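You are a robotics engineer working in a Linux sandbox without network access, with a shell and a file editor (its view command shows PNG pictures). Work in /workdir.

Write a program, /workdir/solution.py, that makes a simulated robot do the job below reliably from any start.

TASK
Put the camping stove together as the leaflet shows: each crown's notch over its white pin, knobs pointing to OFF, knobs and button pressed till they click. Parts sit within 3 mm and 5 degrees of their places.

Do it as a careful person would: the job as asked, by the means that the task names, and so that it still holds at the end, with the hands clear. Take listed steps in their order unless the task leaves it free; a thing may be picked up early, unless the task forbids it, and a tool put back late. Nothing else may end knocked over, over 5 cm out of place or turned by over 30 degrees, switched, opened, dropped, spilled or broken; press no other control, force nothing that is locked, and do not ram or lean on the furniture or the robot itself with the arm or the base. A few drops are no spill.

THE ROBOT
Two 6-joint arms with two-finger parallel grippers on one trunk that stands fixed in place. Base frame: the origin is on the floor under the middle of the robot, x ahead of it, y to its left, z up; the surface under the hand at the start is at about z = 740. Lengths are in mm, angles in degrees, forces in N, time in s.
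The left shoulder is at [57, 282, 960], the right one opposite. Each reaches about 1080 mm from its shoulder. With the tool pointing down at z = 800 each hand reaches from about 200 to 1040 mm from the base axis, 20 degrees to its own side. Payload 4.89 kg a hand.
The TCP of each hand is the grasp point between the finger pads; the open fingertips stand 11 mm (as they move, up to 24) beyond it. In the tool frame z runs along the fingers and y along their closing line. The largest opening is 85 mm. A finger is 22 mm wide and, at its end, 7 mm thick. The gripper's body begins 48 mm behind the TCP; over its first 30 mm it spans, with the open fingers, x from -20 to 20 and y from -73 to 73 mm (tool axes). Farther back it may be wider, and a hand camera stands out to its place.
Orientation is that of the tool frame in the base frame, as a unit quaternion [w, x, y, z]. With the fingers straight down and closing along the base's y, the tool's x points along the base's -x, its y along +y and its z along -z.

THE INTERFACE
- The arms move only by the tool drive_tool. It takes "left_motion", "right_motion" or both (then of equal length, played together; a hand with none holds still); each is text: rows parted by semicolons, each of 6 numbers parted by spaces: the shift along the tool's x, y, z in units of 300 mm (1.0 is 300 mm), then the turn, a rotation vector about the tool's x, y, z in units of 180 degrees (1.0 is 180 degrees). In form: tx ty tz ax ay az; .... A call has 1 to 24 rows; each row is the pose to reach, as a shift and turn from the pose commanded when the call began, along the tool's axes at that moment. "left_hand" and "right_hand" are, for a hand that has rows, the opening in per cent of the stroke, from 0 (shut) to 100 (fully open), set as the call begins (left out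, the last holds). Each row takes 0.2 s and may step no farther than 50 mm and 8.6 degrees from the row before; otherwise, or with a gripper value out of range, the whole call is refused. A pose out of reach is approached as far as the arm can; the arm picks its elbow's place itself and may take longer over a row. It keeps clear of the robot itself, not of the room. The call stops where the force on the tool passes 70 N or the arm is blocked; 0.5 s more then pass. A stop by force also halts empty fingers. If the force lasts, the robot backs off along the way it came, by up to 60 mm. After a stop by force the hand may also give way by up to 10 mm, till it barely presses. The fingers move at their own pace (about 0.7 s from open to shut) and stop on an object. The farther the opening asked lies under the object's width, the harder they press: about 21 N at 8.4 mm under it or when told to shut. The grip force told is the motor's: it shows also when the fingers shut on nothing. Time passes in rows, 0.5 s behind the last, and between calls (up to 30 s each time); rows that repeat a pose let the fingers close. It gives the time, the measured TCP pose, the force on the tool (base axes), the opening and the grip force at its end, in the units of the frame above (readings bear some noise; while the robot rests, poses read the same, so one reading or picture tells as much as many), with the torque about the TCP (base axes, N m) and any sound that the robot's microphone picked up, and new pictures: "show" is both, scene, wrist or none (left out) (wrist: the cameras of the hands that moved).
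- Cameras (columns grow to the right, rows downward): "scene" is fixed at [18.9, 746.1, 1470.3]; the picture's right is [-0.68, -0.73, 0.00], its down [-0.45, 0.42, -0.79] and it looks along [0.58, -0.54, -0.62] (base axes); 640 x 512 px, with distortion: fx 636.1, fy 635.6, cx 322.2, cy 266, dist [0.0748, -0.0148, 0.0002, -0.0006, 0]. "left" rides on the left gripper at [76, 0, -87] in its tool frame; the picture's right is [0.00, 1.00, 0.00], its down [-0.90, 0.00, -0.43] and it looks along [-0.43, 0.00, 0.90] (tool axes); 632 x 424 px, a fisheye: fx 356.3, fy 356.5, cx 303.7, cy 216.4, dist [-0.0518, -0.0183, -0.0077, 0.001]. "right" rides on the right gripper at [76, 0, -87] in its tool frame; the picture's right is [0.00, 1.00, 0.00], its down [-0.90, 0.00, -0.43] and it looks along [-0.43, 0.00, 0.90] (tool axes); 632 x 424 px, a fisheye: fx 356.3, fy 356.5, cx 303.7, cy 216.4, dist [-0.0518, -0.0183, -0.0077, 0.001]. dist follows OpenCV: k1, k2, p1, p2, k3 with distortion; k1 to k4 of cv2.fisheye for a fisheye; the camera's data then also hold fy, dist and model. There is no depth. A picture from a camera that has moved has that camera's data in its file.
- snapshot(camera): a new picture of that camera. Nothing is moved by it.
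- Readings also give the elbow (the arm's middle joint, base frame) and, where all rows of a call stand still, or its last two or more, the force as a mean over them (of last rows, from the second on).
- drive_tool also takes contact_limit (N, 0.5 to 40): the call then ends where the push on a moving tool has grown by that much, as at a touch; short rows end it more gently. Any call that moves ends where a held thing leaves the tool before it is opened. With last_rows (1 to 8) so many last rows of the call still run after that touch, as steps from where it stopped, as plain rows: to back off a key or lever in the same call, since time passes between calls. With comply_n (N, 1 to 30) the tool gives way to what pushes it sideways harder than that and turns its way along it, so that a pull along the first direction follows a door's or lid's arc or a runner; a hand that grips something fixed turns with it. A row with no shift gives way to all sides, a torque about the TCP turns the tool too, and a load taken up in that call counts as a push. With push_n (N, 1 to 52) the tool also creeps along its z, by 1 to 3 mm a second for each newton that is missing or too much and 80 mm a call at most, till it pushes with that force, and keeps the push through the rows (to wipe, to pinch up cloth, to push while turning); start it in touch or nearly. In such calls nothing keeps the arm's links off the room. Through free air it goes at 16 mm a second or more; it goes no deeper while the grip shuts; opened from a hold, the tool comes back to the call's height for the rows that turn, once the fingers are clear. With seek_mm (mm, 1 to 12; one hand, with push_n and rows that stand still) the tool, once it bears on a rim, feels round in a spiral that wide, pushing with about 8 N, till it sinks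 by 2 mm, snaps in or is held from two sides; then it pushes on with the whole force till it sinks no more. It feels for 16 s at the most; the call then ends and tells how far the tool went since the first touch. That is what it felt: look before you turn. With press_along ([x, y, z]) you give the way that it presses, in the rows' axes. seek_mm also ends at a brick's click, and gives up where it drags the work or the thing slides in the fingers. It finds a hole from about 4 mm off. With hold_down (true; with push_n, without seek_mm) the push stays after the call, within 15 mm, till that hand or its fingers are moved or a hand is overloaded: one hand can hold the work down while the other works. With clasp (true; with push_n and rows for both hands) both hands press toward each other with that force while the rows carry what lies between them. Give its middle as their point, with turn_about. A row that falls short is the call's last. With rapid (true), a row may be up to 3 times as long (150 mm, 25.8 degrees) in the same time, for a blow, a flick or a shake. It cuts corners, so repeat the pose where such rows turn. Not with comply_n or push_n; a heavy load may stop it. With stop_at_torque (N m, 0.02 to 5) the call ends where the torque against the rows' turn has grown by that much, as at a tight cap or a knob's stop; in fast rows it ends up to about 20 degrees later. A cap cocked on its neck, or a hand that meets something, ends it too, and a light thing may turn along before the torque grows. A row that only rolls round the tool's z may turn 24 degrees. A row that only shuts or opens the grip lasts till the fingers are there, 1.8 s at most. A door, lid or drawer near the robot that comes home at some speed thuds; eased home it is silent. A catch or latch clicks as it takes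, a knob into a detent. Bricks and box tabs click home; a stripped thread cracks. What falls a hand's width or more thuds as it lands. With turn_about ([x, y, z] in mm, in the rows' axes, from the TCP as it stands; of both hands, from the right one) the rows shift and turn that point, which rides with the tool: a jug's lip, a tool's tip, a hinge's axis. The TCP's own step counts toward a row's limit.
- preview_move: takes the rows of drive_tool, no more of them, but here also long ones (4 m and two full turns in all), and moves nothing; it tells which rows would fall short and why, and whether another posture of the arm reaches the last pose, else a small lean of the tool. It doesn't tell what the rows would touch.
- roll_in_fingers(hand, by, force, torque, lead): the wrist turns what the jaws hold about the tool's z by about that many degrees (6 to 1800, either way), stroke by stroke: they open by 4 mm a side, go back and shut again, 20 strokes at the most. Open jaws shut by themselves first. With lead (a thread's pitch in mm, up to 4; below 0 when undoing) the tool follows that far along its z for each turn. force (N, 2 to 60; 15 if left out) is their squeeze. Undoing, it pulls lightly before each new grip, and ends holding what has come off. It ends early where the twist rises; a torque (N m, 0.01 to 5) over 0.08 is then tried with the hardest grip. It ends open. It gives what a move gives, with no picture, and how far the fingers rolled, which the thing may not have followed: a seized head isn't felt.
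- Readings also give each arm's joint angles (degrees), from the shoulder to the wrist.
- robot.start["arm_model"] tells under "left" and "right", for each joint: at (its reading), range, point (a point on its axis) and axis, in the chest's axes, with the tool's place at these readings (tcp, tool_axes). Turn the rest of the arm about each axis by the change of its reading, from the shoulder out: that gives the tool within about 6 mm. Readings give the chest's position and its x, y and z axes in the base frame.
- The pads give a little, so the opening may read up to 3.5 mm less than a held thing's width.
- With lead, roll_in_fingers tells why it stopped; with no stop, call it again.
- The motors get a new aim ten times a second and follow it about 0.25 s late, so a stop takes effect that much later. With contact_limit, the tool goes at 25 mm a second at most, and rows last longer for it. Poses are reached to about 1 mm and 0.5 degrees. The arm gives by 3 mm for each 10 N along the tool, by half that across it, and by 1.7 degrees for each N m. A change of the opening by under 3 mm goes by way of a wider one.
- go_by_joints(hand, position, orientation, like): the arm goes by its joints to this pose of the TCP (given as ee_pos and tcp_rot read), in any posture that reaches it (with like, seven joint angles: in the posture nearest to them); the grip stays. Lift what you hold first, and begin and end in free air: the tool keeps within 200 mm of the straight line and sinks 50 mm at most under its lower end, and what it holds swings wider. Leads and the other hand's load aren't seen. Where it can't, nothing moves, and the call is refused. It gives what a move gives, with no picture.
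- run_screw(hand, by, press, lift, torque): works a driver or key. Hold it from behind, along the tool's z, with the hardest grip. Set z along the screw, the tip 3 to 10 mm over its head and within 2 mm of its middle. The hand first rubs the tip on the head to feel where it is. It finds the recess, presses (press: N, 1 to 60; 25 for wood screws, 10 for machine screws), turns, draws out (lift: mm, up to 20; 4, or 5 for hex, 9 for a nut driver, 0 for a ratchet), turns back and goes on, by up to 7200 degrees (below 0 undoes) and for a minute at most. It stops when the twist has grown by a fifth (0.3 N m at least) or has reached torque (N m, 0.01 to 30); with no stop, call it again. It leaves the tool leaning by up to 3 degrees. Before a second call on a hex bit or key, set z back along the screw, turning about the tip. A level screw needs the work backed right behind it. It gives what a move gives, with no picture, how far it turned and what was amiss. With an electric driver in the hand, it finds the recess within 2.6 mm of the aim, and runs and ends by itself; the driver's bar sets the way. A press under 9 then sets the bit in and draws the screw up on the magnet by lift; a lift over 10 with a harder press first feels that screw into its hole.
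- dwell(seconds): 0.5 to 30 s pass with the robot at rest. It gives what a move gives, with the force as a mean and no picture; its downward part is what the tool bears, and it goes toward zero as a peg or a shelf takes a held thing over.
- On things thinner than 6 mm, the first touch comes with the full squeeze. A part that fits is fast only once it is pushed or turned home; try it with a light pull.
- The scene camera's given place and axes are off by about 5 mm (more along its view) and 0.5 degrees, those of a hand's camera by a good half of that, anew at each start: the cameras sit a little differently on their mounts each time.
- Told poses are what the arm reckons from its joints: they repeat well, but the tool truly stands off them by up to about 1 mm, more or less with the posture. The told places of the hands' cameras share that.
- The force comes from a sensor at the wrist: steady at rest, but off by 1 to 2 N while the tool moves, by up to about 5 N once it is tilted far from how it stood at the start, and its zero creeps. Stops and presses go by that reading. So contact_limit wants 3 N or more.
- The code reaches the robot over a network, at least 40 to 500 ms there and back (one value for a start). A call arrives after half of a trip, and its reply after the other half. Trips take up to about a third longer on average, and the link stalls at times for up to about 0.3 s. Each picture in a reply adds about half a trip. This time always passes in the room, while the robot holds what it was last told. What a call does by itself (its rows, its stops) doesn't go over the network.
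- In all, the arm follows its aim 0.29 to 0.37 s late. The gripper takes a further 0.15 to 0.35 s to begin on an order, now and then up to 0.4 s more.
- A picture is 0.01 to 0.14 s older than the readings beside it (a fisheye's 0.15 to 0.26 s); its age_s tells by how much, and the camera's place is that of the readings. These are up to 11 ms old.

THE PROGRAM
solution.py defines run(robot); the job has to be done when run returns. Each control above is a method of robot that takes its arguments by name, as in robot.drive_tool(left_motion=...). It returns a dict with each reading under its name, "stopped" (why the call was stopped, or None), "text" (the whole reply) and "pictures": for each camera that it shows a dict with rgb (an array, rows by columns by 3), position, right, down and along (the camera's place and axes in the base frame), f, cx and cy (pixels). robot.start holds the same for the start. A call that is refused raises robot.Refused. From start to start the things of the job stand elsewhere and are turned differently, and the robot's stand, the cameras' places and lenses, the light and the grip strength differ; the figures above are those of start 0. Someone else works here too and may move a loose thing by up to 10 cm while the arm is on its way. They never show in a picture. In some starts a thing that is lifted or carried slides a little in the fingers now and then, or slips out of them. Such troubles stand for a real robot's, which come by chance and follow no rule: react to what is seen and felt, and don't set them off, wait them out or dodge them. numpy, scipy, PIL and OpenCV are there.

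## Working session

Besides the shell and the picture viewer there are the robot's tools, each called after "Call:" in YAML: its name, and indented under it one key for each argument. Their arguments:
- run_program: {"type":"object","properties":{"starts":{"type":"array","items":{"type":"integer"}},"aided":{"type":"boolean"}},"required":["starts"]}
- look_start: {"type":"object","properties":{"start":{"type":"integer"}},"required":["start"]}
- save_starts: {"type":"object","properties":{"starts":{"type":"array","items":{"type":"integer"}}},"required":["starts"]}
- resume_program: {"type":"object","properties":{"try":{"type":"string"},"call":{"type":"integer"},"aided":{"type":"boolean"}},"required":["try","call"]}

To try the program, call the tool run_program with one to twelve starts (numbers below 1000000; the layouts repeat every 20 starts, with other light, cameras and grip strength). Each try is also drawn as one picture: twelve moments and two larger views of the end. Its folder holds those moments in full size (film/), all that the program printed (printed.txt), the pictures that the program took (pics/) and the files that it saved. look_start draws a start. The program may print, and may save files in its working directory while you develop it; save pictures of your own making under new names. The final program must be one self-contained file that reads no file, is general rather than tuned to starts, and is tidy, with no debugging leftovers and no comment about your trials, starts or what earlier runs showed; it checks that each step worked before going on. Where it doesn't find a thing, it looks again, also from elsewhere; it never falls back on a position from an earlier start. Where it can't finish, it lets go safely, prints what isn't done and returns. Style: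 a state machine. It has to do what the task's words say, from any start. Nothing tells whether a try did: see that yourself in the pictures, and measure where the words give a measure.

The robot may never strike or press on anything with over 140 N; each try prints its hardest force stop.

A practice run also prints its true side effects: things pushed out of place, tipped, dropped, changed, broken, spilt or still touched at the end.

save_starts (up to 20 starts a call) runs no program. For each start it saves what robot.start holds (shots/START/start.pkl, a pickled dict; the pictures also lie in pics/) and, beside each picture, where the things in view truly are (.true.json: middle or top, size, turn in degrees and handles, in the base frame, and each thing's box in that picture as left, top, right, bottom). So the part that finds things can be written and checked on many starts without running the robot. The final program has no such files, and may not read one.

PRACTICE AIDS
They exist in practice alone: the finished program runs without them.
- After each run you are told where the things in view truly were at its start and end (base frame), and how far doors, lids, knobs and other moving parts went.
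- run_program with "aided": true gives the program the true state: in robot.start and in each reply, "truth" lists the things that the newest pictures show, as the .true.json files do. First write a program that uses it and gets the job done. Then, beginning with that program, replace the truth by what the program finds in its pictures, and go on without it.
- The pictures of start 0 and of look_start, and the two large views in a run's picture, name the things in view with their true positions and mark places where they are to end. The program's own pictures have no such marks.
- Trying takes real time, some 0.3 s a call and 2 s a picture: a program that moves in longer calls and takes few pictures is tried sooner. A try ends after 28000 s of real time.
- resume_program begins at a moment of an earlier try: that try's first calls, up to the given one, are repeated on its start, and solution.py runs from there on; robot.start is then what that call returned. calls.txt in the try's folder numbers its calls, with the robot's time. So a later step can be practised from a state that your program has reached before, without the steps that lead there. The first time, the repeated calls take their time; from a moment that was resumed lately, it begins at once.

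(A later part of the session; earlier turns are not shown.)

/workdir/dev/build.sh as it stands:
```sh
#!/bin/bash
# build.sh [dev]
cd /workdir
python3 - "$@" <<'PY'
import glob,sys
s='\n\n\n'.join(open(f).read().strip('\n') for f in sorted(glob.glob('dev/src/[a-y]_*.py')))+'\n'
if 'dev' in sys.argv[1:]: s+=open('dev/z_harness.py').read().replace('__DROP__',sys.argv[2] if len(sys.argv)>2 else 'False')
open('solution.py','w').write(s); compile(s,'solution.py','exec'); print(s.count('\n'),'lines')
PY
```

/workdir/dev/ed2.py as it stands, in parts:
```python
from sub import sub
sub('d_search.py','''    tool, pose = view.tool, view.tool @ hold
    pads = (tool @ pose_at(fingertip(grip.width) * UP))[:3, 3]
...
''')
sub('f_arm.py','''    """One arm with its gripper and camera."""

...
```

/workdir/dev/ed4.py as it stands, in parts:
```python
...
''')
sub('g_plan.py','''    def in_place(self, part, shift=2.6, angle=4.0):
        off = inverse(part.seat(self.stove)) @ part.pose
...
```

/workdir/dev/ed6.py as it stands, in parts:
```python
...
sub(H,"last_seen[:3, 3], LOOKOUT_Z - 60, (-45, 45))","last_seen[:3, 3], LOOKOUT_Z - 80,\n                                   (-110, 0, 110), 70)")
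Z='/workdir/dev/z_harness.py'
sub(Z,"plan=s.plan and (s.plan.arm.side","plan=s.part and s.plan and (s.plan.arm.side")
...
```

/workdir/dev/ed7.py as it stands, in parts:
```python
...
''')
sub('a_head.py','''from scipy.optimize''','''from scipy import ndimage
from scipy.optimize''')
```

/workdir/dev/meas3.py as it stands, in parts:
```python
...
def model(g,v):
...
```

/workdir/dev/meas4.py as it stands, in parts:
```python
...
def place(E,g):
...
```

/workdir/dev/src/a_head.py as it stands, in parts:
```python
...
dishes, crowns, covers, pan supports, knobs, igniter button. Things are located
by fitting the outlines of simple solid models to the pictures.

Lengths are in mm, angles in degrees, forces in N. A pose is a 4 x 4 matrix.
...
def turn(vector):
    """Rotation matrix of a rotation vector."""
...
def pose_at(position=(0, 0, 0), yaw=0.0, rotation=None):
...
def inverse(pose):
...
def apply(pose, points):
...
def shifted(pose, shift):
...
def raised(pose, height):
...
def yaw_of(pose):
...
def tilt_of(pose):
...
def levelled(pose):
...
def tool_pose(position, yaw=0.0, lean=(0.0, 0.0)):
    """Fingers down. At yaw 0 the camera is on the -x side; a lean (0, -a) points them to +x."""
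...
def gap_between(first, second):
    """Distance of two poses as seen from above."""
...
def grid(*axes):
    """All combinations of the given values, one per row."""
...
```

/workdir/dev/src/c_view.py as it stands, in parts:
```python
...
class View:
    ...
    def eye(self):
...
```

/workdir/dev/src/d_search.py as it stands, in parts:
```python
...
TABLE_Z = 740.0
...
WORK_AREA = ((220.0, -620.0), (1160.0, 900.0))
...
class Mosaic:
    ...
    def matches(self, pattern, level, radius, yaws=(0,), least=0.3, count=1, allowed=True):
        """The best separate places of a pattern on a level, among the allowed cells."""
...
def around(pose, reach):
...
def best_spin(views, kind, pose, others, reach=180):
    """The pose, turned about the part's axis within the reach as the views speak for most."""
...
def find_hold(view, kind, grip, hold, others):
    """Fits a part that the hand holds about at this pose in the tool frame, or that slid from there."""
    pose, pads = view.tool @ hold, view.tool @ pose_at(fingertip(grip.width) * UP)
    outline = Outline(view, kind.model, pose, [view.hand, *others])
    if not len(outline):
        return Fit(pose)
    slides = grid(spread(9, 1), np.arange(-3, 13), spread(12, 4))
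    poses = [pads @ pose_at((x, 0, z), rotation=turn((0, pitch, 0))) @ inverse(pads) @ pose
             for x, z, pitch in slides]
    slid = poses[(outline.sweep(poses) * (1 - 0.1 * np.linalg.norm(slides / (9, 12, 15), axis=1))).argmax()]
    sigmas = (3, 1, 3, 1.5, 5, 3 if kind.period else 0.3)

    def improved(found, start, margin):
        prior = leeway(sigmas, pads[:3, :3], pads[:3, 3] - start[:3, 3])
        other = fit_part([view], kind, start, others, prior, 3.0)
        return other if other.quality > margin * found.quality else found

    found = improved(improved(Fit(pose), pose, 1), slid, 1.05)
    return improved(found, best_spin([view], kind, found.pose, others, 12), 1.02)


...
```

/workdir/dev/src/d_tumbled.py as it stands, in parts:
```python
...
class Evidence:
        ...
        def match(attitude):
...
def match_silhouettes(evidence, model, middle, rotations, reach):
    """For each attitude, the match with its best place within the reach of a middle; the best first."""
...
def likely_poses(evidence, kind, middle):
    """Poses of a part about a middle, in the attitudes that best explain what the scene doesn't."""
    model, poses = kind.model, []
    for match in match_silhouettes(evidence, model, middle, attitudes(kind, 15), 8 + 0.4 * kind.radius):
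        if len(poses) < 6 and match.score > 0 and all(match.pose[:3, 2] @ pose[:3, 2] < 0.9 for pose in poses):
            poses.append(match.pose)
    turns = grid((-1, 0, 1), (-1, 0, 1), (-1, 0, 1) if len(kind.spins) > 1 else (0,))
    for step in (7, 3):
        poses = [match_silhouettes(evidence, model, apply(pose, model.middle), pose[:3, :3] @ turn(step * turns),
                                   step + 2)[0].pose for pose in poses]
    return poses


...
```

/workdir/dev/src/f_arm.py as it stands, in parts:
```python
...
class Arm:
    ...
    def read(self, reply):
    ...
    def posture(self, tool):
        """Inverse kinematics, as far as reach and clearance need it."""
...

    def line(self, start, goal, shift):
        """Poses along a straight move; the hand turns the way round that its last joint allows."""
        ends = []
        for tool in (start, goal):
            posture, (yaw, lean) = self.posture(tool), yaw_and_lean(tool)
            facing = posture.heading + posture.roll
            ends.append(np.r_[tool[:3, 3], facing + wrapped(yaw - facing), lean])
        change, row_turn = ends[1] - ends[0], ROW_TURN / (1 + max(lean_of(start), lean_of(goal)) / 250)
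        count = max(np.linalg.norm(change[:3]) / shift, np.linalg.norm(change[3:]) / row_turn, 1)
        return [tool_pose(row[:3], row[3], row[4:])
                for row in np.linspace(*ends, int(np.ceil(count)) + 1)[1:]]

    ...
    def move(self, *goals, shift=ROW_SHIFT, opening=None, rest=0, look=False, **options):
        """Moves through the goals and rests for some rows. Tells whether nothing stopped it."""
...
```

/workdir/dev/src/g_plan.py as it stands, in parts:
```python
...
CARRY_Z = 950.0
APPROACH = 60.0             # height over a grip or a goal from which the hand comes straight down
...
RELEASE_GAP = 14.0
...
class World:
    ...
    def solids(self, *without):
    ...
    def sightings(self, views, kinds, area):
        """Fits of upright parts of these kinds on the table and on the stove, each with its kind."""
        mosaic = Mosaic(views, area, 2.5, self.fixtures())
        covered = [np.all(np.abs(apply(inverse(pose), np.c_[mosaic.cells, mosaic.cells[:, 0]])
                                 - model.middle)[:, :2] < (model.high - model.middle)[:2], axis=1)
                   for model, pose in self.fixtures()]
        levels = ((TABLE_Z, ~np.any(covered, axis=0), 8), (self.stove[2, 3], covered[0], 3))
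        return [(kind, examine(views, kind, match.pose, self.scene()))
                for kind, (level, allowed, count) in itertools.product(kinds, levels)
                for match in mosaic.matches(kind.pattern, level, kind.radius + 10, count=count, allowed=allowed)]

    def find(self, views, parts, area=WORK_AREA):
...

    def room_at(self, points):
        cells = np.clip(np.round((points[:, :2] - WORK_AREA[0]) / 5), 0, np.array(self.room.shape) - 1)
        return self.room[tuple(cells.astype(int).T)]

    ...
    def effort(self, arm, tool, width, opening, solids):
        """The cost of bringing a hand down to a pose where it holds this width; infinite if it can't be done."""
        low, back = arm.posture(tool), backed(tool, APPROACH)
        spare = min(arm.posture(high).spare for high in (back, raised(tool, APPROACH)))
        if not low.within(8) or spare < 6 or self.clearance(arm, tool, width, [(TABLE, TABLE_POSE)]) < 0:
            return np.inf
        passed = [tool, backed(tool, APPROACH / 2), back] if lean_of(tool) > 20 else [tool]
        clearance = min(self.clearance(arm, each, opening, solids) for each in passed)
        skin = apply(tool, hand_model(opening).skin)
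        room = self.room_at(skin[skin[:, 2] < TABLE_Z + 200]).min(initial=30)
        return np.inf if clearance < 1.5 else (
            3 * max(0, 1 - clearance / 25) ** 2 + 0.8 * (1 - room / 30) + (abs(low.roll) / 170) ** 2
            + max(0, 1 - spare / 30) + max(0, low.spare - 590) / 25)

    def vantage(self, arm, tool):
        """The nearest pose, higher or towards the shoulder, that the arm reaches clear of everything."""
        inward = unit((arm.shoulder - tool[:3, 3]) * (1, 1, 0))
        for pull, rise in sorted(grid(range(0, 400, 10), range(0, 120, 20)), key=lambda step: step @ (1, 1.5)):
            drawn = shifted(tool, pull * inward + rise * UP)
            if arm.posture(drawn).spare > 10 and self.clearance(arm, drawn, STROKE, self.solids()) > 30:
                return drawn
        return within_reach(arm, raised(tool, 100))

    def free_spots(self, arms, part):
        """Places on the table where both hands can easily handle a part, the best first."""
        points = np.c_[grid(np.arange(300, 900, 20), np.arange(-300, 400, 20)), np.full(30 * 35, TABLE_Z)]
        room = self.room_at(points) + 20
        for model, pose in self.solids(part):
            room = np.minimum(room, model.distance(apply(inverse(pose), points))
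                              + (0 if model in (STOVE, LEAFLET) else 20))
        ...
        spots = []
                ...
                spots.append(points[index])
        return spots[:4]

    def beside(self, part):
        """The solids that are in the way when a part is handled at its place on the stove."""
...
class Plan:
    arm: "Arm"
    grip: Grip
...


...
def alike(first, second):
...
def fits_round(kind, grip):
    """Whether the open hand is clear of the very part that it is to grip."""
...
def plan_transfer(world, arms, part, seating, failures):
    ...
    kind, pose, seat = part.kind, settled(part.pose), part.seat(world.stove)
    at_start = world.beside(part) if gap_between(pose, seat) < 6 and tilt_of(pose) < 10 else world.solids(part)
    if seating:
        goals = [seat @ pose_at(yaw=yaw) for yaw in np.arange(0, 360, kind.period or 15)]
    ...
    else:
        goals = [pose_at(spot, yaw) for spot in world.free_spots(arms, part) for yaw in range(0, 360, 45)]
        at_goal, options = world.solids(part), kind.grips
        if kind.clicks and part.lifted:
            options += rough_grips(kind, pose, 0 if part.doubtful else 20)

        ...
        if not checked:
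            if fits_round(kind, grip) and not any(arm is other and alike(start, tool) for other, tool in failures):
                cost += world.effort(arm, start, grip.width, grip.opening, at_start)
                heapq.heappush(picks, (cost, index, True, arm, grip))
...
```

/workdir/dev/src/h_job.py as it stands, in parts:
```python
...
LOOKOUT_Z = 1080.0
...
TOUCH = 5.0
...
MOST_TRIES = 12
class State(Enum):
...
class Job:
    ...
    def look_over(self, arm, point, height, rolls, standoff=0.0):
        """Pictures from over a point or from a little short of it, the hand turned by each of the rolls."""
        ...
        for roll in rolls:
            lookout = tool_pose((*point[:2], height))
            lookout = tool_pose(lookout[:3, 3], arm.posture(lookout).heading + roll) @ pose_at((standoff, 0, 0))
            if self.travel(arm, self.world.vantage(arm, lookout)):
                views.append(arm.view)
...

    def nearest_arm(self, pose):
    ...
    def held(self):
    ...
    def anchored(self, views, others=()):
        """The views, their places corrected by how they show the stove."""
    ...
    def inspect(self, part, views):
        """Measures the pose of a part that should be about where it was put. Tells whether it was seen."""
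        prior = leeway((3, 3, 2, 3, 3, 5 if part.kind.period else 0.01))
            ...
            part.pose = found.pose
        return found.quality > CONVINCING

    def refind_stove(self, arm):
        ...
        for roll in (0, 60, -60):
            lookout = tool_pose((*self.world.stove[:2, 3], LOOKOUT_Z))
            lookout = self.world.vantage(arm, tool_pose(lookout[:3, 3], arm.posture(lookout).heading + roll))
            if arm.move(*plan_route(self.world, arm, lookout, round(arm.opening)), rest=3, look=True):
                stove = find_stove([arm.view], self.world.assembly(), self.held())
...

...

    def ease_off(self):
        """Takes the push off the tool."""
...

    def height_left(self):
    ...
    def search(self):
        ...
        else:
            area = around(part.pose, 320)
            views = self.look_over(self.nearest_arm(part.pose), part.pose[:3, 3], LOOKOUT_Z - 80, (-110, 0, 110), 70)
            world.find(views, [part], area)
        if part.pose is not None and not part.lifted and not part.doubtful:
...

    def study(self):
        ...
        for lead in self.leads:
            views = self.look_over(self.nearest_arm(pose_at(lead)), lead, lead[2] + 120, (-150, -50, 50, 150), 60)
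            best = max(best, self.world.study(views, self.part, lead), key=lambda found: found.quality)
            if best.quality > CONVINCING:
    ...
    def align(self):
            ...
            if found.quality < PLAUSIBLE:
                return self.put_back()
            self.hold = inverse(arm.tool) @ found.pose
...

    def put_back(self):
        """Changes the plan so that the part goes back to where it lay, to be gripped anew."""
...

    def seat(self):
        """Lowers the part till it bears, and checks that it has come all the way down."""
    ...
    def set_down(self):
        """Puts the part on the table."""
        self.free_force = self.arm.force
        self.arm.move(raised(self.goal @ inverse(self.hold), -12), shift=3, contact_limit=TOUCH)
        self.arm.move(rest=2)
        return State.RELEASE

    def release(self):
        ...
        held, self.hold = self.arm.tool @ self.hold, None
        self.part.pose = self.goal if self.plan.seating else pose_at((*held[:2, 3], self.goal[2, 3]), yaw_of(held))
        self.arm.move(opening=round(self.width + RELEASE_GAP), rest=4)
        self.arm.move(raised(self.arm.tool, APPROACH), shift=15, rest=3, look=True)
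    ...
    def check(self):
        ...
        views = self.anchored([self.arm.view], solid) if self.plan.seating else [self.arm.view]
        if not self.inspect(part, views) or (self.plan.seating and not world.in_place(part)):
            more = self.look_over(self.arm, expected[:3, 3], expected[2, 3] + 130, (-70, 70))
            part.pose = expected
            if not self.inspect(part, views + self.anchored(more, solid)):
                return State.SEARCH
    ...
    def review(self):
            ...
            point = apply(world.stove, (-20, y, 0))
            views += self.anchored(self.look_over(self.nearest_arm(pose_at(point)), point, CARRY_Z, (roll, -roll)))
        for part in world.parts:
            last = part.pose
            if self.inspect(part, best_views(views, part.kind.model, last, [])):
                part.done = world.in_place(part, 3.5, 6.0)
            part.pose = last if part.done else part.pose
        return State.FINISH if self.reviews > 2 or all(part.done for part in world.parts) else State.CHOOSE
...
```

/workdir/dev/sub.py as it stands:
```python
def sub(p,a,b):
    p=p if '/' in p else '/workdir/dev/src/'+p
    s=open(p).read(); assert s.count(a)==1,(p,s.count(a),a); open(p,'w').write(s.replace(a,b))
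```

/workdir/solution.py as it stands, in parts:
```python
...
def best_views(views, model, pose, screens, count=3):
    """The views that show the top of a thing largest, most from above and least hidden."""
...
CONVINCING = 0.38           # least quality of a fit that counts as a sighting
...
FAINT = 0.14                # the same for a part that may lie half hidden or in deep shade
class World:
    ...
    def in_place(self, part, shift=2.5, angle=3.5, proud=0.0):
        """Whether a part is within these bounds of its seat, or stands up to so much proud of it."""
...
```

View /workdir/dev/m.png

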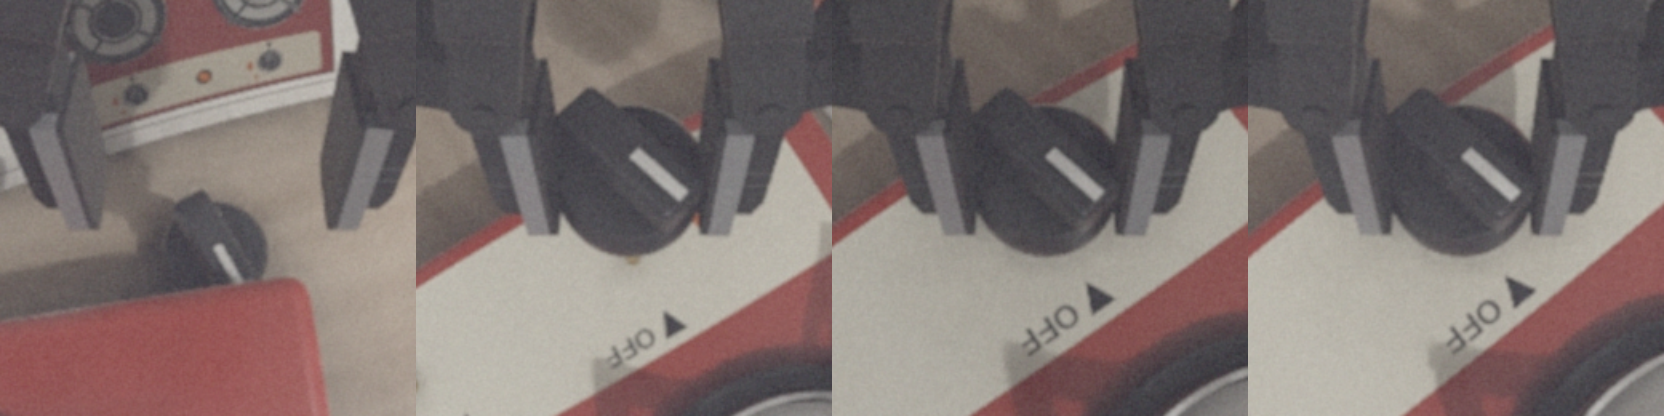

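```bash
cd /workdir/dev; python3 - <<'E'
from sub import sub
sub('d_search.py',"best_spin([view], kind, found.pose, others, 12)","best_spin([view], kind, found.pose, others, 18)")
sub('g_plan.py','''    def room_at(self, points):''','''    def block(self, pose):
        """Notes that something unknown stands at a place."""
        cells = WORK_AREA[0] + 5.0 * np.moveaxis(np.indices(self.room.shape), 0, -1)
        self.room = np.clip(np.linalg.norm(cells - pose[:2, 3], axis=-1) - 30, 0, self.room)

    def room_at(self, points):''')
sub('g_plan.py','''        """Places on the table where both hands can easily handle a part, the best first."""''','''        """Poses on the table where both hands can easily handle a part."""''')
sub('g_plan.py',"        return spots[:4]\n","        return [pose_at(spot, yaw) for spot in spots[:4] for yaw in range(0, 360, 45)]\n")
sub('g_plan.py','''        goals = [pose_at(spot, yaw) for spot in world.free_spots(arms, part) for yaw in range(0, 360, 45)]
        at_goal, options = world.solids(part), kind.grips
''','''        goals, at_goal, options = world.free_spots(arms, part), world.solids(part), kind.grips
''')
s=open('src/h_job.py').read()
a=s.index('    def put_back(self):'); b=s.index('    def seat(self):')
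s=s[:a]+s[b:]
s=s.replace('put_back','put_aside')
s=s.replace('''    def ease_off(self):''','''    def put_aside(self):
        """Changes the plan so that the held part goes to a free spot, to be gripped anew."""
        arm, part, grip = self.arm, self.part, self.plan.grip
        way = np.eye(4) if self.plan.seating else shifted(self.goal, -np.r_[self.goal[:2, 3], TABLE_Z])
        plans = [Plan(arm, grip, levelled(part.pose), False, 100.0)]
        for spot in self.world.free_spots(self.arms, part):
            end = spot @ way @ grip.tool
            cost = self.world.effort(arm, end, grip.width, grip.width + RELEASE_GAP, self.world.solids(part))
            plans.append(Plan(arm, grip, spot @ way, False, cost + gap_between(arm.tool, end) / 2000))
        self.plan, self.misses = min(plans, key=lambda plan: plan.cost), 0
        part.tries += 1
        return State.FINISH if part.tries > MOST_TRIES + 1 else State.CARRY

    def ease_off(self):''')
s=s.replace('''        """Puts the part on the table."""
        self.free_force = self.arm.force
        self.arm.move(raised(self.goal @ inverse(self.hold), -12), shift=3, contact_limit=TOUCH)
        self.arm.move(rest=2)
        return State.RELEASE
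''','''        """Puts the part on the table; if something stands in the way, elsewhere."""
        self.free_force = self.arm.force
        self.arm.move(raised(self.goal @ inverse(self.hold), -12), shift=3, contact_limit=TOUCH)
        self.arm.move(rest=2)
        if self.height_left() < 20:
            return State.RELEASE
        self.arm.move(raised(self.goal @ inverse(self.hold), APPROACH + 20), shift=15)
        self.world.block(self.goal)
        return self.put_aside()
''')
open('src/h_job.py','w').write(s)
s=open('z_harness.py').read().replace('put_back','put_aside'); open('z_harness.py','w').write(s)
E
cat /workdir/runs/01[1479]_*/log.txt /workdir/runs/02[01]_*/log.txt | awk '/^[A-Z]+ /{st=$1} st=="REVIEW" && /inspect/{n=$2" "$3; for(i=1;i<=NF;i++) if($i=="q") q=$(i+1); if(!(n in m)||q<m[n]) m[n]=q; c[n]++} END{for(n in m) print n,m[n],c[n]}'
```

```text
small crown 0.59 21
right drip 0.52 21
left drip 0.00 21
right pan 0.67 20
small cover 0.61 21
right knob 0.72 20
left knob 0.74 20
large crown 0.00 21
igniter button 0.70 20
large cover 0.66 21
left pan 0.00 21
```

```bash
cd /workdir; for d in runs/01[1479]_* runs/02[01]_*; do awk -v d=$d '/^[A-Z]+ /{st=$1} st=="REVIEW" && /inspect/{for(i=1;i<=NF;i++) if($i=="q") q=$(i+1); if(q<0.55) print d,$0}' $d/log.txt 2>/dev/null; done | cut -c1-170
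```

```text
runs/011_start11       inspect left drip dish 0 sup 0.00 q 0.00 n 0 [ -0.1  -0.4  -0.5   0.   -0.3 -59.8] err[-0.7 -0.2 -0.7] yaw 0.0 tilt 0.3/0
runs/011_start11       inspect large crown 0 sup 0.00 q 0.00 n 0 [ 0.3  0.3 -0.7  0.2 -0.5  0.1] err[-0.3 -0.5 -0.9] yaw 0.6 tilt 0.6/0
runs/011_start11       inspect left pan support 0 sup 0.00 q 0.00 n 0 [  0.6  -0.3  -0.5   0.2  -0.  -90. ] err[-0.1 -1.1 -0.7] yaw 0.5 tilt 0.2/0
runs/011_start12       inspect left drip dish 0 sup 0.00 q 0.00 n 0 [  0.2   0.1   0.2  -0.1  -0.2 -30.2] err[ 0.1 -0.4  0.3] yaw 0.0 tilt 0.1/0
runs/011_start12       inspect large crown 0 sup 0.00 q 0.00 n 0 [ 0.2 -0.2  0.4 -0.  -0.3  0.3] err[ 0.1 -0.7  0.5] yaw 0.5 tilt 0.3/0
runs/011_start12       inspect left pan support 0 sup 0.00 q 0.00 n 0 [ 0.2  0.2  0.  -0.   0.  -0. ] err[ 0.1 -0.3  0.2] yaw 0.2 tilt 0.1/0
runs/011_start19       inspect left drip dish 0 sup 0.00 q 0.00 n 0 [ -0.9   1.   -0.4   0.   -0.3 -30.1] err[-0.1 -0.8 -0.1] yaw 0.0 tilt 0.2/0
runs/011_start19       inspect large crown 1 sup 0.83 q 0.45 n 35 [-0.1 -0.4 -0.1 -0.2 -0.  -0.6] err[-0.4 -1.2  0.1] yaw -0.6 tilt 0.3/0
runs/011_start2       inspect left drip dish 0 sup 0.00 q 0.00 n 0 [ -0.2   0.3   0.7   1.2  -1.4 -30. ] err[-0.  -0.2  0.6] yaw 0.0 tilt 1.9/0
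runs/011_start2       inspect large crown 0 sup 0.00 q 0.00 n 0 [-0.3 -0.1  0.5 -0.4 -0.5 -0.1] err[-0.2  0.4  0.5] yaw 0.6 tilt 0.6/0
runs/011_start2       inspect left pan support 0 sup 0.00 q 0.00 n 0 [ 0.4  0.   0.1  0.1 -0.2  0.1] err[ 0.6 -0.5  0.1] yaw -0.2 tilt 0.3/0
runs/011_start24       inspect left drip dish 0 sup 0.00 q 0.00 n 0 [ -0.7  -0.5   0.3   0.2   0.1 -45.2] err[-0.3 -0.6  0.5] yaw 0.0 tilt 0.2/0
runs/011_start24       inspect large crown 0 sup 0.00 q 0.00 n 0 [-0.2  0.7  0.   0.5  0.3 -2.2] err[-0.8  0.6  0.2] yaw -0.5 tilt 0.6/0
runs/011_start24       inspect left pan support 0 sup 0.00 q 0.00 n 0 [ 0.2 -0.   0.2  0.1 -0.  -0. ] err[-0.4 -0.1  0.4] yaw -0.3 tilt 0.2/0
runs/011_start4       inspect left drip dish 0 sup 0.00 q 0.00 n 0 [  0.5   0.3   0.9   1.4  -1.2 -45. ] err[-0.2 -0.1  0.8] yaw 0.0 tilt 1.9/0
runs/011_start4       inspect large crown 0 sup 0.00 q 0.00 n 0 [ 0.3  0.3 -0.6  0.8 -0.1 -1.3] err[ 0.6 -0.1 -0.7] yaw -0.6 tilt 0.8/0
runs/011_start4       inspect left pan support 0 sup 0.00 q 0.00 n 0 [ 0.5  0.7  0.   0.2 -0.1  0.1] err[-0.2 -0.7 -0.1] yaw -0.2 tilt 0.3/0
runs/011_start5       inspect left drip dish 0 sup 0.00 q 0.00 n 0 [  0.   -0.6  -0.8  -0.1  -0.2 -15.1] err[-0.4 -1.5 -0.6] yaw 0.0 tilt 0.3/0
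runs/011_start5       inspect large crown 1 sup 0.80 q 0.29 n 24 [-0.1 -0.1 -0.5  0.2  0.1  0.6] err[ 0.5 -1.  -0.3] yaw 0.4 tilt 0.2/0
runs/011_start5       inspect left pan support 0 sup 0.00 q 0.00 n 0 [ 0.6 -1.3 -0.6  0.  -0.1 -0.4] err[ 0.2 -1.1 -0.5] yaw 0.4 tilt 0.1/0
runs/017_start17       inspect large crown 2 sup 0.92 q 0.45 n 60 [ 0.4  0.1  0.3 -0.2 -1.1 -0.7] err[-0.4  0.1  0.3] yaw -0.3 tilt 1.2/0
runs/019_start11       inspect large crown 2 sup 0.97 q 0.54 n 67 [-0.  -0.  -1.  -0.1  1.  -1.4] err[-0.  -0.5 -0.4] yaw -0.8 tilt 1.1/0
runs/021_start14       inspect right drip dish 3 sup 0.71 q 0.52 n 787 [-0.3  0.8 -0.8  1.  -0.1 60. ] err[-0.   0.9 -0.5] yaw 0.0 tilt 0.9/0
```

```bash
cd /workdir/dev; python3 - <<'E'
from sub import sub
sub('h_job.py','''        """Measures the pose of a part that should be about where it was put. Tells whether it was seen."""''','''        """Measures the pose of a part that should be about where it was put. Tells how well it shows."""''')
sub('h_job.py','''        return found.quality > CONVINCING
''','''        return found.quality
''')
sub('h_job.py','''        if not self.inspect(part, views) or (self.plan.seating and not world.in_place(part)):''','''        if self.inspect(part, views) < CONVINCING or (self.plan.seating and not world.in_place(part)):''')
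sub('h_job.py','''            if not self.inspect(part, views + self.anchored(more, solid)):''','''            if self.inspect(part, views + self.anchored(more, solid)) < CONVINCING:''')
sub('h_job.py','''            if self.inspect(part, best_views(views, part.kind.model, last, [])):
                part.done = world.in_place(part, 3.5, 6.0)
''','''            quality = self.inspect(part, best_views(views, part.kind.model, last, []))
            part.done = world.in_place(part, 3.5, 6.0) and (quality > FAINT or len(views) < 4)
''')
E
ls -ld --time-style=full-iso /workdir/runs/02[01]_*/log.txt /workdir/runs/019*/log.txt | awk '{print $6,$7,$9}'; cd ..; bash dev/build.sh; python3 -m pyflakes solution.py 2>&1 | head; awk 'length>110{print FILENAME":"FNR": "length}' dev/src/*.py
python3 - <<'E'
import re,ast,collections
s=open('/workdir/solution.py').read(); t=ast.parse(s)
names=set()
for n in ast.walk(t):
    if isinstance(n,(ast.FunctionDef,ast.ClassDef)): names.add(n.name)
    if isinstance(n,ast.Name) and isinstance(n.ctx,ast.Store): names.add(n.id)
    if isinstance(n,ast.Attribute) and isinstance(n.ctx,ast.Store): names.add(n.attr)
    if isinstance(n,ast.alias): names.add(n.asname or n.name)
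    if isinstance(n,ast.arg): names.add(n.arg)
print([n for n in sorted(names) if len(re.findall(r'\b'+re.escape(n)+r'\b',s))<2])
E
```

```text
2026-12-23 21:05:04.576308600 /workdir/runs/019_start11/log.txt
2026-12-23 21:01:18.172594834 /workdir/runs/019_start5/log.txt
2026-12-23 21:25:44.412484120 /workdir/runs/020_start7/log.txt
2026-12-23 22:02:43.135323003 /workdir/runs/021_start14/log.txt
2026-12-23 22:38:59.828958384 /workdir/runs/021_start15/log.txt
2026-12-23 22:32:19.398448754 /workdir/runs/021_start16/log.txt
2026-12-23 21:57:49.963924105 /workdir/runs/021_start18/log.txt
1984 lines
python3.13: No module named pyflakes
dev/src/d_tumbled.py:96: 111
dev/src/d_tumbled.py:100: 113
dev/src/g_plan.py:53: 113
dev/src/g_plan.py:143: 113
dev/src/g_plan.py:159: 111
dev/src/g_plan.py:227: 111
dev/src/g_plan.py:244: 115
dev/src/h_job.py:102: 112
dev/src/h_job.py:231: 117
dev/src/h_job.py:244: 114
dev/src/h_job.py:391: 115
dev/src/h_job.py:437: 115
['__len__', 'align', 'approach', 'carry', 'check', 'choose', 'finish', 'grasp', 'press', 'release', 'review', 'search', 'set_down', 'survey']
```

```bash
cd /workdir/dev; python3 - <<'E'
from sub import sub
sub('d_tumbled.py','''        if len(poses) < 6 and match.score > 0 and all(match.pose[:3, 2] @ pose[:3, 2] < 0.9 for pose in poses):
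            poses.append(match.pose)''','''        is_new = all(match.pose[:3, 2] @ pose[:3, 2] < 0.9 for pose in poses)
        if is_new and match.score > 0 and len(poses) < 6:
            poses.append(match.pose)''')
sub('d_tumbled.py','''        poses = [match_silhouettes(evidence, model, apply(pose, model.middle), pose[:3, :3] @ turn(step * turns),
                                   step + 2)[0].pose for pose in poses]''','''        poses = [match_silhouettes(evidence, model, apply(pose, model.middle),
                                   pose[:3, :3] @ turn(step * turns), step + 2)[0].pose for pose in poses]''')
sub('g_plan.py','''                for match in mosaic.matches(kind.pattern, level, kind.radius + 10, count=count, allowed=allowed)]''','''                for match in mosaic.matches(kind.pattern, level, kind.radius + 10, count=count,
                                            allowed=allowed)]''')
sub('g_plan.py','''        """The cost of bringing a hand down to a pose where it holds this width; infinite if it can't be done."""''','''        """The cost of bringing a hand down to a pose where it holds this width; infinite if it can't."""''')
sub('g_plan.py','''        for pull, rise in sorted(grid(range(0, 400, 10), range(0, 120, 20)), key=lambda step: step @ (1, 1.5)):
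''','''        steps = grid(range(0, 400, 10), range(0, 120, 20))
        for pull, rise in sorted(steps, key=lambda step: step @ (1, 1.5)):
''')
sub('g_plan.py','''    at_start = world.beside(part) if gap_between(pose, seat) < 6 and tilt_of(pose) < 10 else world.solids(part)
''','''    on_seat = gap_between(pose, seat) < 6 and tilt_of(pose) < 10
    at_start = world.beside(part) if on_seat else world.solids(part)
''')
sub('g_plan.py','''            if fits_round(kind, grip) and not any(arm is other and alike(start, tool) for other, tool in failures):
''','''            has_failed = any(arm is other and alike(start, tool) for other, tool in failures)
            if not has_failed and fits_round(kind, grip):
''')
sub('g_plan.py','arm: "Arm"','arm: Arm')
sub('h_job.py','''            lookout = tool_pose((*point[:2], height))
            lookout = tool_pose(lookout[:3, 3], arm.posture(lookout).heading + roll) @ pose_at((standoff, 0, 0))
''','''            lookout = arm.pointing_down((*point[:2], height), roll) @ pose_at((standoff, 0, 0))
''')
sub('h_job.py','''            lookout = tool_pose((*self.world.stove[:2, 3], LOOKOUT_Z))
            lookout = self.world.vantage(arm, tool_pose(lookout[:3, 3], arm.posture(lookout).heading + roll))
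''','''            lookout = self.world.vantage(arm, arm.pointing_down((*self.world.stove[:2, 3], LOOKOUT_Z), roll))
''')
sub('f_arm.py','''    def line(self, start, goal, shift):''','''    def pointing_down(self, position, roll):
        """The tool's pose at a position, with this roll against the arm's plane."""
        return tool_pose(position, self.posture(tool_pose(position)).heading + roll)

    def line(self, start, goal, shift):''')
sub('h_job.py','''            area = around(part.pose, 320)
            views = self.look_over(self.nearest_arm(part.pose), part.pose[:3, 3], LOOKOUT_Z - 80, (-110, 0, 110), 70)
''','''            area, arm = around(part.pose, 320), self.nearest_arm(part.pose)
            views = self.look_over(arm, part.pose[:3, 3], LOOKOUT_Z - 80, (-110, 0, 110), 70)
''')
sub('h_job.py','''            views = self.look_over(self.nearest_arm(pose_at(lead)), lead, lead[2] + 120, (-150, -50, 50, 150), 60)
''','''            arm = self.nearest_arm(pose_at(lead))
            views = self.look_over(arm, lead, lead[2] + 120, (-150, -50, 50, 150), 60)
''')
sub('h_job.py','''        self.part.pose = self.goal if self.plan.seating else pose_at((*held[:2, 3], self.goal[2, 3]), yaw_of(held))
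''','''        below = pose_at((*held[:2, 3], self.goal[2, 3]), yaw_of(held))
        self.part.pose = self.goal if self.plan.seating else below
''')
sub('h_job.py','''            views += self.anchored(self.look_over(self.nearest_arm(pose_at(point)), point, CARRY_Z, (roll, -roll)))
''','''            arm = self.nearest_arm(pose_at(point))
            views += self.anchored(self.look_over(arm, point, CARRY_Z, (roll, -roll)))
''')
sub('a_head.py','''by fitting the outlines of simple solid models to the pictures.
''','''by fitting the outlines of simple solid models to the pictures. Each part is
lined up over its seat by sight, lowered by touch, and looked at after letting
go. One that was moved, fell or sits wrong is searched for, stood up on a free
spot if need be, and taken again.
''')
E
cd ..; awk 'length>110{print FILENAME":"FNR": "length}' dev/src/*.py; bash dev/build.sh dev
```

```text
2121 lines
```

Call:
run_program:
  starts: [14,15,3,1,10,19]
  aided: true

```text
start 14: the program ran to its end; ended at 720 s after 214 calls; force stops 0; side effects: none; picture: runs/023_start14/film.png
truly, at the start (base frame, mm): camping stove middle [535.0, 140.0, 782.0], turned 173.0 degrees; drip dish middle [762.0, 456.0, 748.0], turned 93.0 degrees; pan support middle [559.0, 584.0, 765.0], turned -171.0 degrees; large burner crown middle [519.0, 385.0, 750.0], turned -38.0 degrees; large burner cover middle [587.0, -107.0, 747.0], turned 145.0 degrees; drip dish middle [826.0, -275.0, 748.0], turned -3.0 degrees; pan support middle [624.0, -271.0, 765.0], turned -68.0 degrees; small burner crown middle [414.0, -118.0, 750.0], turned 19.0 degrees; small burner cover middle [653.0, 428.0, 747.0], turned 106.0 degrees; stove knob middle [370.0, 360.0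, 753.0], turned -69.0 degrees; stove knob middle [790.0, -116.0, 753.0], turned 36.0 degrees; igniter button middle [713.0, -110.0, 749.0], turned -55.0 degrees; lamp post middle [708.0, 745.0, 831.0], turned -90.0 degrees; sprouting dome middle [593.0, 710.0, 758.0], turned 90.0 degrees; sprouting dome middle [518.0, 710.0, 758.0], turned 90.0 degrees; post block middle [708.0, 745.0, 758.0], turned -90.0 degrees
truly, at the end (base frame, mm): camping stove middle [535.0, 140.0, 782.0], turned 173.0 degrees; drip dish middle [437.0, 127.0, 810.0], turned 56.0 degrees; pan support middle [437.0, 127.0, 827.0], turned 82.0 degrees; large burner crown middle [626.0, 103.0, 817.0], turned 173.0 degrees; large burner cover middle [626.0, 103.0, 829.0], turned 173.0 degrees; drip dish middle [626.0, 104.0, 810.0], turned 35.0 degrees; pan support middle [626.0, 102.0, 827.0], turned -8.0 degrees; small burner crown middle [437.0, 127.0, 817.0], turned 175.0 degrees; small burner cover middle [437.0, 127.0, 829.0], turned 68.0 degrees; stove knob middle [453.0, 246.0, 817.0], turned 172.0 degrees; stove knob middle [641.0, 222.0, 817.0], turned 173.0 degrees; igniter button middle [547.0, 234.0, 813.0], turned -32.0 degrees; sprouting dome middle [518.0, 710.0, 758.0], turned 90.0 degrees; sprouting dome middle [593.0, 710.0, 758.0], turned 90.0 degrees
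The stove is put together.
calls 214 {'search': 1, 'study': 1, 'approach': 13, 'grasp': 13, 'align': 12, 'set_down': 1}

start 15: the program ran to its end; ended at 882 s after 223 calls; force stops 0; side effects: none; picture: runs/023_start15/film.png
truly, at the start (base frame, mm): camping stove middle [680.0, 13.0, 782.0], turned -92.0 degrees; drip dish middle [902.0, 355.0, 748.0], turned -29.0 degrees; pan support middle [556.0, 445.0, 765.0], turned -55.0 degrees; large burner crown middle [596.0, 255.0, 750.0], turned 94.0 degrees; large burner cover middle [667.0, -232.0, 747.0], turned 108.0 degrees; drip dish middle [889.0, -403.0, 748.0], turned 99.0 degrees; pan support middle [528.0, -366.0, 765.0], turned 116.0 degrees; small burner crown middle [423.0, -150.0, 750.0], turned -48.0 degrees; small burner cover middle [692.0, 400.0, 747.0], turned 91.0 degrees; stove knob middle [708.0, 277.0, 753.0], turned 53.0 degrees; stove knob middle [804.0, -253.0, 753.0], turned -55.0 degrees; igniter button middle [864.0, -299.0, 749.0], turned -112.0 degrees
truly, at the end (base frame, mm): camping stove middle [680.0, 13.0, 782.0], turned -92.0 degrees; drip dish middle [708.0, 107.0, 810.0], turned -46.0 degrees; pan support middle [708.0, 108.0, 827.0], turned -92.0 degrees; large burner crown middle [708.0, 108.0, 817.0], turned -90.0 degrees; large burner cover middle [707.0, 108.0, 829.0], turned 151.0 degrees; drip dish middle [702.0, -82.0, 810.0], turned 127.0 degrees; pan support middle [702.0, -82.0, 827.0], turned 178.0 degrees; small burner crown middle [702.0, -82.0, 817.0], turned -92.0 degrees; small burner cover middle [701.0, -82.0, 829.0], turned 44.0 degrees; stove knob middle [582.0, -79.0, 817.0], turned -92.0 degrees; stove knob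 middle [588.0, 111.0, 817.0], turned -91.0 degrees; igniter button middle [585.0, 16.0, 813.0], turned -88.0 degrees; sprouting dome middle [568.0, 610.0, 758.0], turned 90.0 degrees; sprouting dome middle [643.0, 610.0, 758.0], turned 90.0 degrees
The stove is put together.
calls 223 {'search': 3, 'study': 2, 'approach': 13, 'grasp': 13, 'align': 11, 'set_down': 0}

start 3: the program ran to its end; ended at 646 s after 189 calls; force stops 0; side effects: none; picture: runs/023_start3/film.png
truly, at the start (base frame, mm): camping stove middle [595.0, -20.0, 782.0], turned -90.0 degrees; drip dish middle [806.0, 409.0, 748.0], turned 86.0 degrees; pan support middle [605.0, 421.0, 765.0], turned -178.0 degrees; large burner crown middle [403.0, 181.0, 750.0], turned -56.0 degrees; large burner cover middle [629.0, -260.0, 747.0], turned 88.0 degrees; drip dish middle [879.0, -421.0, 748.0], turned 75.0 degrees; pan support middle [611.0, -427.0, 765.0], turned 146.0 degrees; small burner crown middle [371.0, -151.0, 750.0], turned 115.0 degrees; small burner cover middle [498.0, 257.0, 747.0], turned 90.0 degrees; stove knob middle [704.0, 213.0, 753.0], turned -116.0 degrees; stove knob middle [888.0, -255.0, 753.0], turned 108.0 degrees; igniter button middle [833.0, -211.0, 749.0], turned 117.0 degrees; stove leaflet middle [860.0, 72.0, 873.0], turned -90.0 degrees
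truly, at the end (base frame, mm): camping stove middle [595.0, -20.0, 782.0], turned -90.0 degrees; drip dish middle [620.0, 75.0, 810.0], turned 56.0 degrees; pan support middle [621.0, 75.0, 827.0], turned 90.0 degrees; large burner crown middle [621.0, 75.0, 817.0], turned -90.0 degrees; large burner cover middle [620.0, 75.0, 829.0], turned 117.0 degrees; drip dish middle [618.0, -116.0, 810.0], turned 105.0 degrees; pan support middle [619.0, -115.0, 827.0], turned 180.0 degrees; small burner crown middle [619.0, -115.0, 817.0], turned -92.0 degrees; small burner cover middle [619.0, -115.0, 829.0], turned 60.0 degrees; stove knob middle [500.0, 76.0, 817.0], turned -90.0 degrees; stove knob middle [499.0, -114.0, 817.0], turned -90.0 degrees; igniter button middle [500.0, -19.0, 813.0], turned 116.0 degrees; sprouting dome middle [518.0, 560.0, 758.0], turned 90.0 degrees; sprouting dome middle [593.0, 560.0, 758.0], turned 90.0 degrees; sprouting dome middle [593.0, 635.0, 758.0], turned 90.0 degrees; lamp post middle [708.0, 595.0, 831.0], turned -90.0 degrees
The stove is put together.
calls 189 {'search': 1, 'study': 0, 'approach': 12, 'grasp': 12, 'align': 11, 'set_down': 0}

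start 1: the program ran to its end; ended at 638 s after 193 calls; force stops 0; side effects: none; picture: runs/023_start1/film.png
truly, at the start (base frame, mm): camping stove middle [737.0, 15.0, 782.0], turned -91.0 degrees; drip dish middle [662.0, 303.0, 748.0], turned -87.0 degrees; pan support middle [682.0, 459.0, 765.0], turned -74.0 degrees; large burner crown middle [506.0, 168.0, 750.0], turned -118.0 degrees; large burner cover middle [860.0, -268.0, 747.0], turned -1.0 degrees; drip dish middle [841.0, -390.0, 748.0], turned -69.0 degrees; pan support middle [492.0, -288.0, 765.0], turned -12.0 degrees; small burner crown middle [467.0, -56.0, 750.0], turned 169.0 degrees; small burner cover middle [939.0, 330.0, 747.0], turned -122.0 degrees; stove knob middle [559.0, -41.0, 753.0], turned 133.0 degrees; stove knob middle [773.0, -278.0, 753.0], turned 25.0 degrees; igniter button middle [638.0, -437.0, 749.0], turned -156.0 degrees
truly, at the end (base frame, mm): camping stove middle [737.0, 15.0, 782.0], turned -91.0 degrees; drip dish middle [764.0, 109.0, 810.0], turned -103.0 degrees; pan support middle [764.0, 110.0, 827.0], turned -91.0 degrees; large burner crown middle [764.0, 110.0, 817.0], turned -92.0 degrees; large burner cover middle [763.0, 110.0, 829.0], turned 28.0 degrees; drip dish middle [759.0, -80.0, 810.0], turned -56.0 degrees; pan support middle [760.0, -80.0, 827.0], turned -1.0 degrees; small burner crown middle [760.0, -80.0, 817.0], turned -89.0 degrees; small burner cover middle [760.0, -80.0, 829.0], turned -168.0 degrees; stove knob middle [640.0, -78.0, 817.0], turned -92.0 degrees; stove knob middle [644.0, 112.0, 817.0], turned -91.0 degrees; igniter button middle [642.0, 17.0, 813.0], turned -97.0 degrees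; sprouting dome middle [618.0, 610.0, 758.0], turned 90.0 degrees; sprouting dome middle [618.0, 685.0, 758.0], turned 90.0 degrees; sprouting dome middle [693.0, 610.0, 758.0], turned 90.0 degrees
The stove is put together.
calls 193 {'search': 1, 'study': 0, 'approach': 11, 'grasp': 11, 'align': 11, 'set_down': 0}

start 10: the program ran to its end; ended at 726 s after 220 calls; force stops 0; side effects: none; picture: runs/023_start10/film.png
truly, at the start (base frame, mm): camping stove middle [778.0, 130.0, 782.0], turned -90.0 degrees; drip dish middle [912.0, 574.0, 748.0], turned -138.0 degrees; pan support middle [683.0, 573.0, 765.0], turned 16.0 degrees; large burner crown middle [532.0, 242.0, 750.0], turned 170.0 degrees; large burner cover middle [691.0, -123.0, 747.0], turned 97.0 degrees; drip dish middle [912.0, -283.0, 748.0], turned -24.0 degrees; pan support middle [730.0, -266.0, 765.0], turned -124.0 degrees; small burner crown middle [562.0, 146.0, 750.0], turned -128.0 degrees; small burner cover middle [947.0, 393.0, 747.0], turned -98.0 degrees; stove knob middle [778.0, 382.0, 753.0], turned -96.0 degrees; stove knob middle [546.0, -62.0, 753.0], turned 160.0 degrees; igniter button middle [884.0, -144.0, 749.0], turned -46.0 degrees
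truly, at the end (base frame, mm): camping stove middle [778.0, 130.0, 782.0], turned -90.0 degrees; drip dish middle [803.0, 225.0, 810.0], turned -168.0 degrees; pan support middle [804.0, 225.0, 827.0], turned 0.0 degrees; large burner crown middle [803.0, 225.0, 817.0], turned -90.0 degrees; large burner cover middle [802.0, 225.0, 829.0], turned -176.0 degrees; drip dish middle [803.0, 35.0, 810.0], turned 42.0 degrees; pan support middle [804.0, 35.0, 827.0], turned -90.0 degrees; small burner crown middle [803.0, 35.0, 817.0], turned -90.0 degrees; small burner cover middle [803.0, 35.0, 829.0], turned -125.0 degrees; stove knob middle [683.0, 225.0, 817.0], turned -90.0 degrees; stove knob middle [683.0, 35.0, 817.0], turned -90.0 degrees; igniter button middle [683.0, 130.0, 813.0], turned -30.0 degrees; sprouting dome middle [668.0, 710.0, 758.0], turned 90.0 degrees
The stove is put together.
calls 220 {'search': 3, 'study': 2, 'approach': 14, 'grasp': 14, 'align': 11, 'set_down': 0}

start 19: the program ran to its end; ended at 634 s after 187 calls; force stops 0; side effects: none; picture: runs/023_start19/film.png
truly, at the start (base frame, mm): camping stove middle [728.0, 130.0, 782.0], turned -90.0 degrees; drip dish middle [723.0, 569.0, 748.0], turned -90.0 degrees; pan support middle [553.0, 523.0, 765.0], turned 146.0 degrees; large burner crown middle [775.0, 447.0, 750.0], turned 17.0 degrees; large burner cover middle [532.0, 74.0, 747.0], turned -123.0 degrees; drip dish middle [801.0, -195.0, 748.0], turned -111.0 degrees; pan support middle [592.0, -252.0, 765.0], turned 11.0 degrees; small burner crown middle [491.0, -52.0, 750.0], turned 152.0 degrees; small burner cover middle [772.0, 368.0, 747.0], turned 177.0 degrees; stove knob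 middle [838.0, 371.0, 753.0], turned 143.0 degrees; stove knob middle [1016.0, -141.0, 753.0], turned 111.0 degrees; igniter button middle [834.0, -95.0, 749.0], turned 175.0 degrees; sprouting dome middle [618.0, 710.0, 758.0], turned 90.0 degrees; sprouting dome middle [693.0, 710.0, 758.0], turned 90.0 degrees
truly, at the end (base frame, mm): camping stove middle [728.0, 130.0, 782.0], turned -90.0 degrees; drip dish middle [753.0, 225.0, 810.0], turned -120.0 degrees; pan support middle [753.0, 225.0, 827.0], turned 90.0 degrees; large burner crown middle [753.0, 225.0, 817.0], turned -90.0 degrees; large burner cover middle [753.0, 225.0, 829.0], turned -108.0 degrees; drip dish middle [753.0, 35.0, 810.0], turned -97.0 degrees; pan support middle [753.0, 34.0, 827.0], turned 0.0 degrees; small burner crown middle [753.0, 35.0, 817.0], turned -90.0 degrees; small burner cover middle [753.0, 35.0, 829.0], turned -168.0 degrees; stove knob middle [633.0, 225.0, 817.0], turned -90.0 degrees; stove knob middle [633.0, 35.0, 817.0], turned -90.0 degrees; igniter button middle [633.0, 130.0, 813.0], turned 160.0 degrees; sprouting dome middle [618.0, 710.0, 758.0], turned 90.0 degrees
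The stove is put together.
calls 187 {'search': 1, 'study': 0, 'approach': 12, 'grasp': 12, 'align': 11, 'set_down': 0}
```

```bash
cd /workdir; ls; ls dev; cat dev/build.sh; cd dev; python3 sm.py '023*' | head -80
```

```text
dev
pics
runs
shots
solution.py
start0
base.py
baseline_solution.py
build.sh
camvar.py
col.py
dc.py
dr.py
drops.pkl
ed1.py
ed2.py
ed3.py
ed4.py
ed5.py
ed6.py
ed7.py
ex1.py
ex2.py
ex3.py
ex4.py
fits.pkl
g1.pkl
g2.pkl
g3.pkl
h0.pkl
h1.pkl
lay.py
lib.py
m.png
m2.png
m3.png
m4.png
m5.png
meas1.py
meas2.py
meas3.py
meas4.py
mont.py
o1.txt
o2.txt
pl.sh
plotlay.py
pm.py
sc.py
sc0.png
sc12.png
sc16.png
sc4.png
sc8.png
sm.py
src
sub.py
t1.py
t2.py
t3.py
t4.py
t4r.py
t5.py
t6.py
t7.py
t8.py
t9.py
truth.py
u1.py
u10.py
u11.py
u12.py
u13.py
u14.py
u15.py
u16.py
u17.py
u18.py
u2.py
u3.py
u4.py
u5.py
u6.py
u7.py
u8.py
u9.py
vis0.py
w1.py
w2.py
w3.py
w4.py
w5.py
z_harness.py
z_survey.py
#!/bin/bash
# build.sh [dev]
cd /workdir
python3 - "$@" <<'PY'
import glob,sys
s='\n\n\n'.join(open(f).read().strip('\n') for f in sorted(glob.glob('dev/src/[a-y]_*.py')))+'\n'
if 'dev' in sys.argv[1:]: s+=open('dev/z_harness.py').read().replace('__DROP__',sys.argv[2] if len(sys.argv)>2 else 'False')
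open('solution.py','w').write(s); compile(s,'solution.py','exec'); print(s.count('\n'),'lines')
PY
023_start1 right knob: ?agclsprk
023_start10 right drip dish: ag?agclsrk; large cover: agc(STOP#87)(LOST)?y(t0/0)agclsrk; small cover: agc(LOST)(STOP#119)?y(t1/0)agclsrk
023_start14 large cover: agc(STOP#80)(LOST)?y(t0/0)agclsrk; left knob: agcl(B)cdrkagclsprk
023_start15 left pan support: agc(LOST)(STOP#107)?y(t0/0)agc(LOST)(STOP#122)?y(t0/0)agclsrk; right knob: ?agclsprk
023_start19 right knob: ag?agclsprk
023_start3 large crown: ag?agclsrk
```

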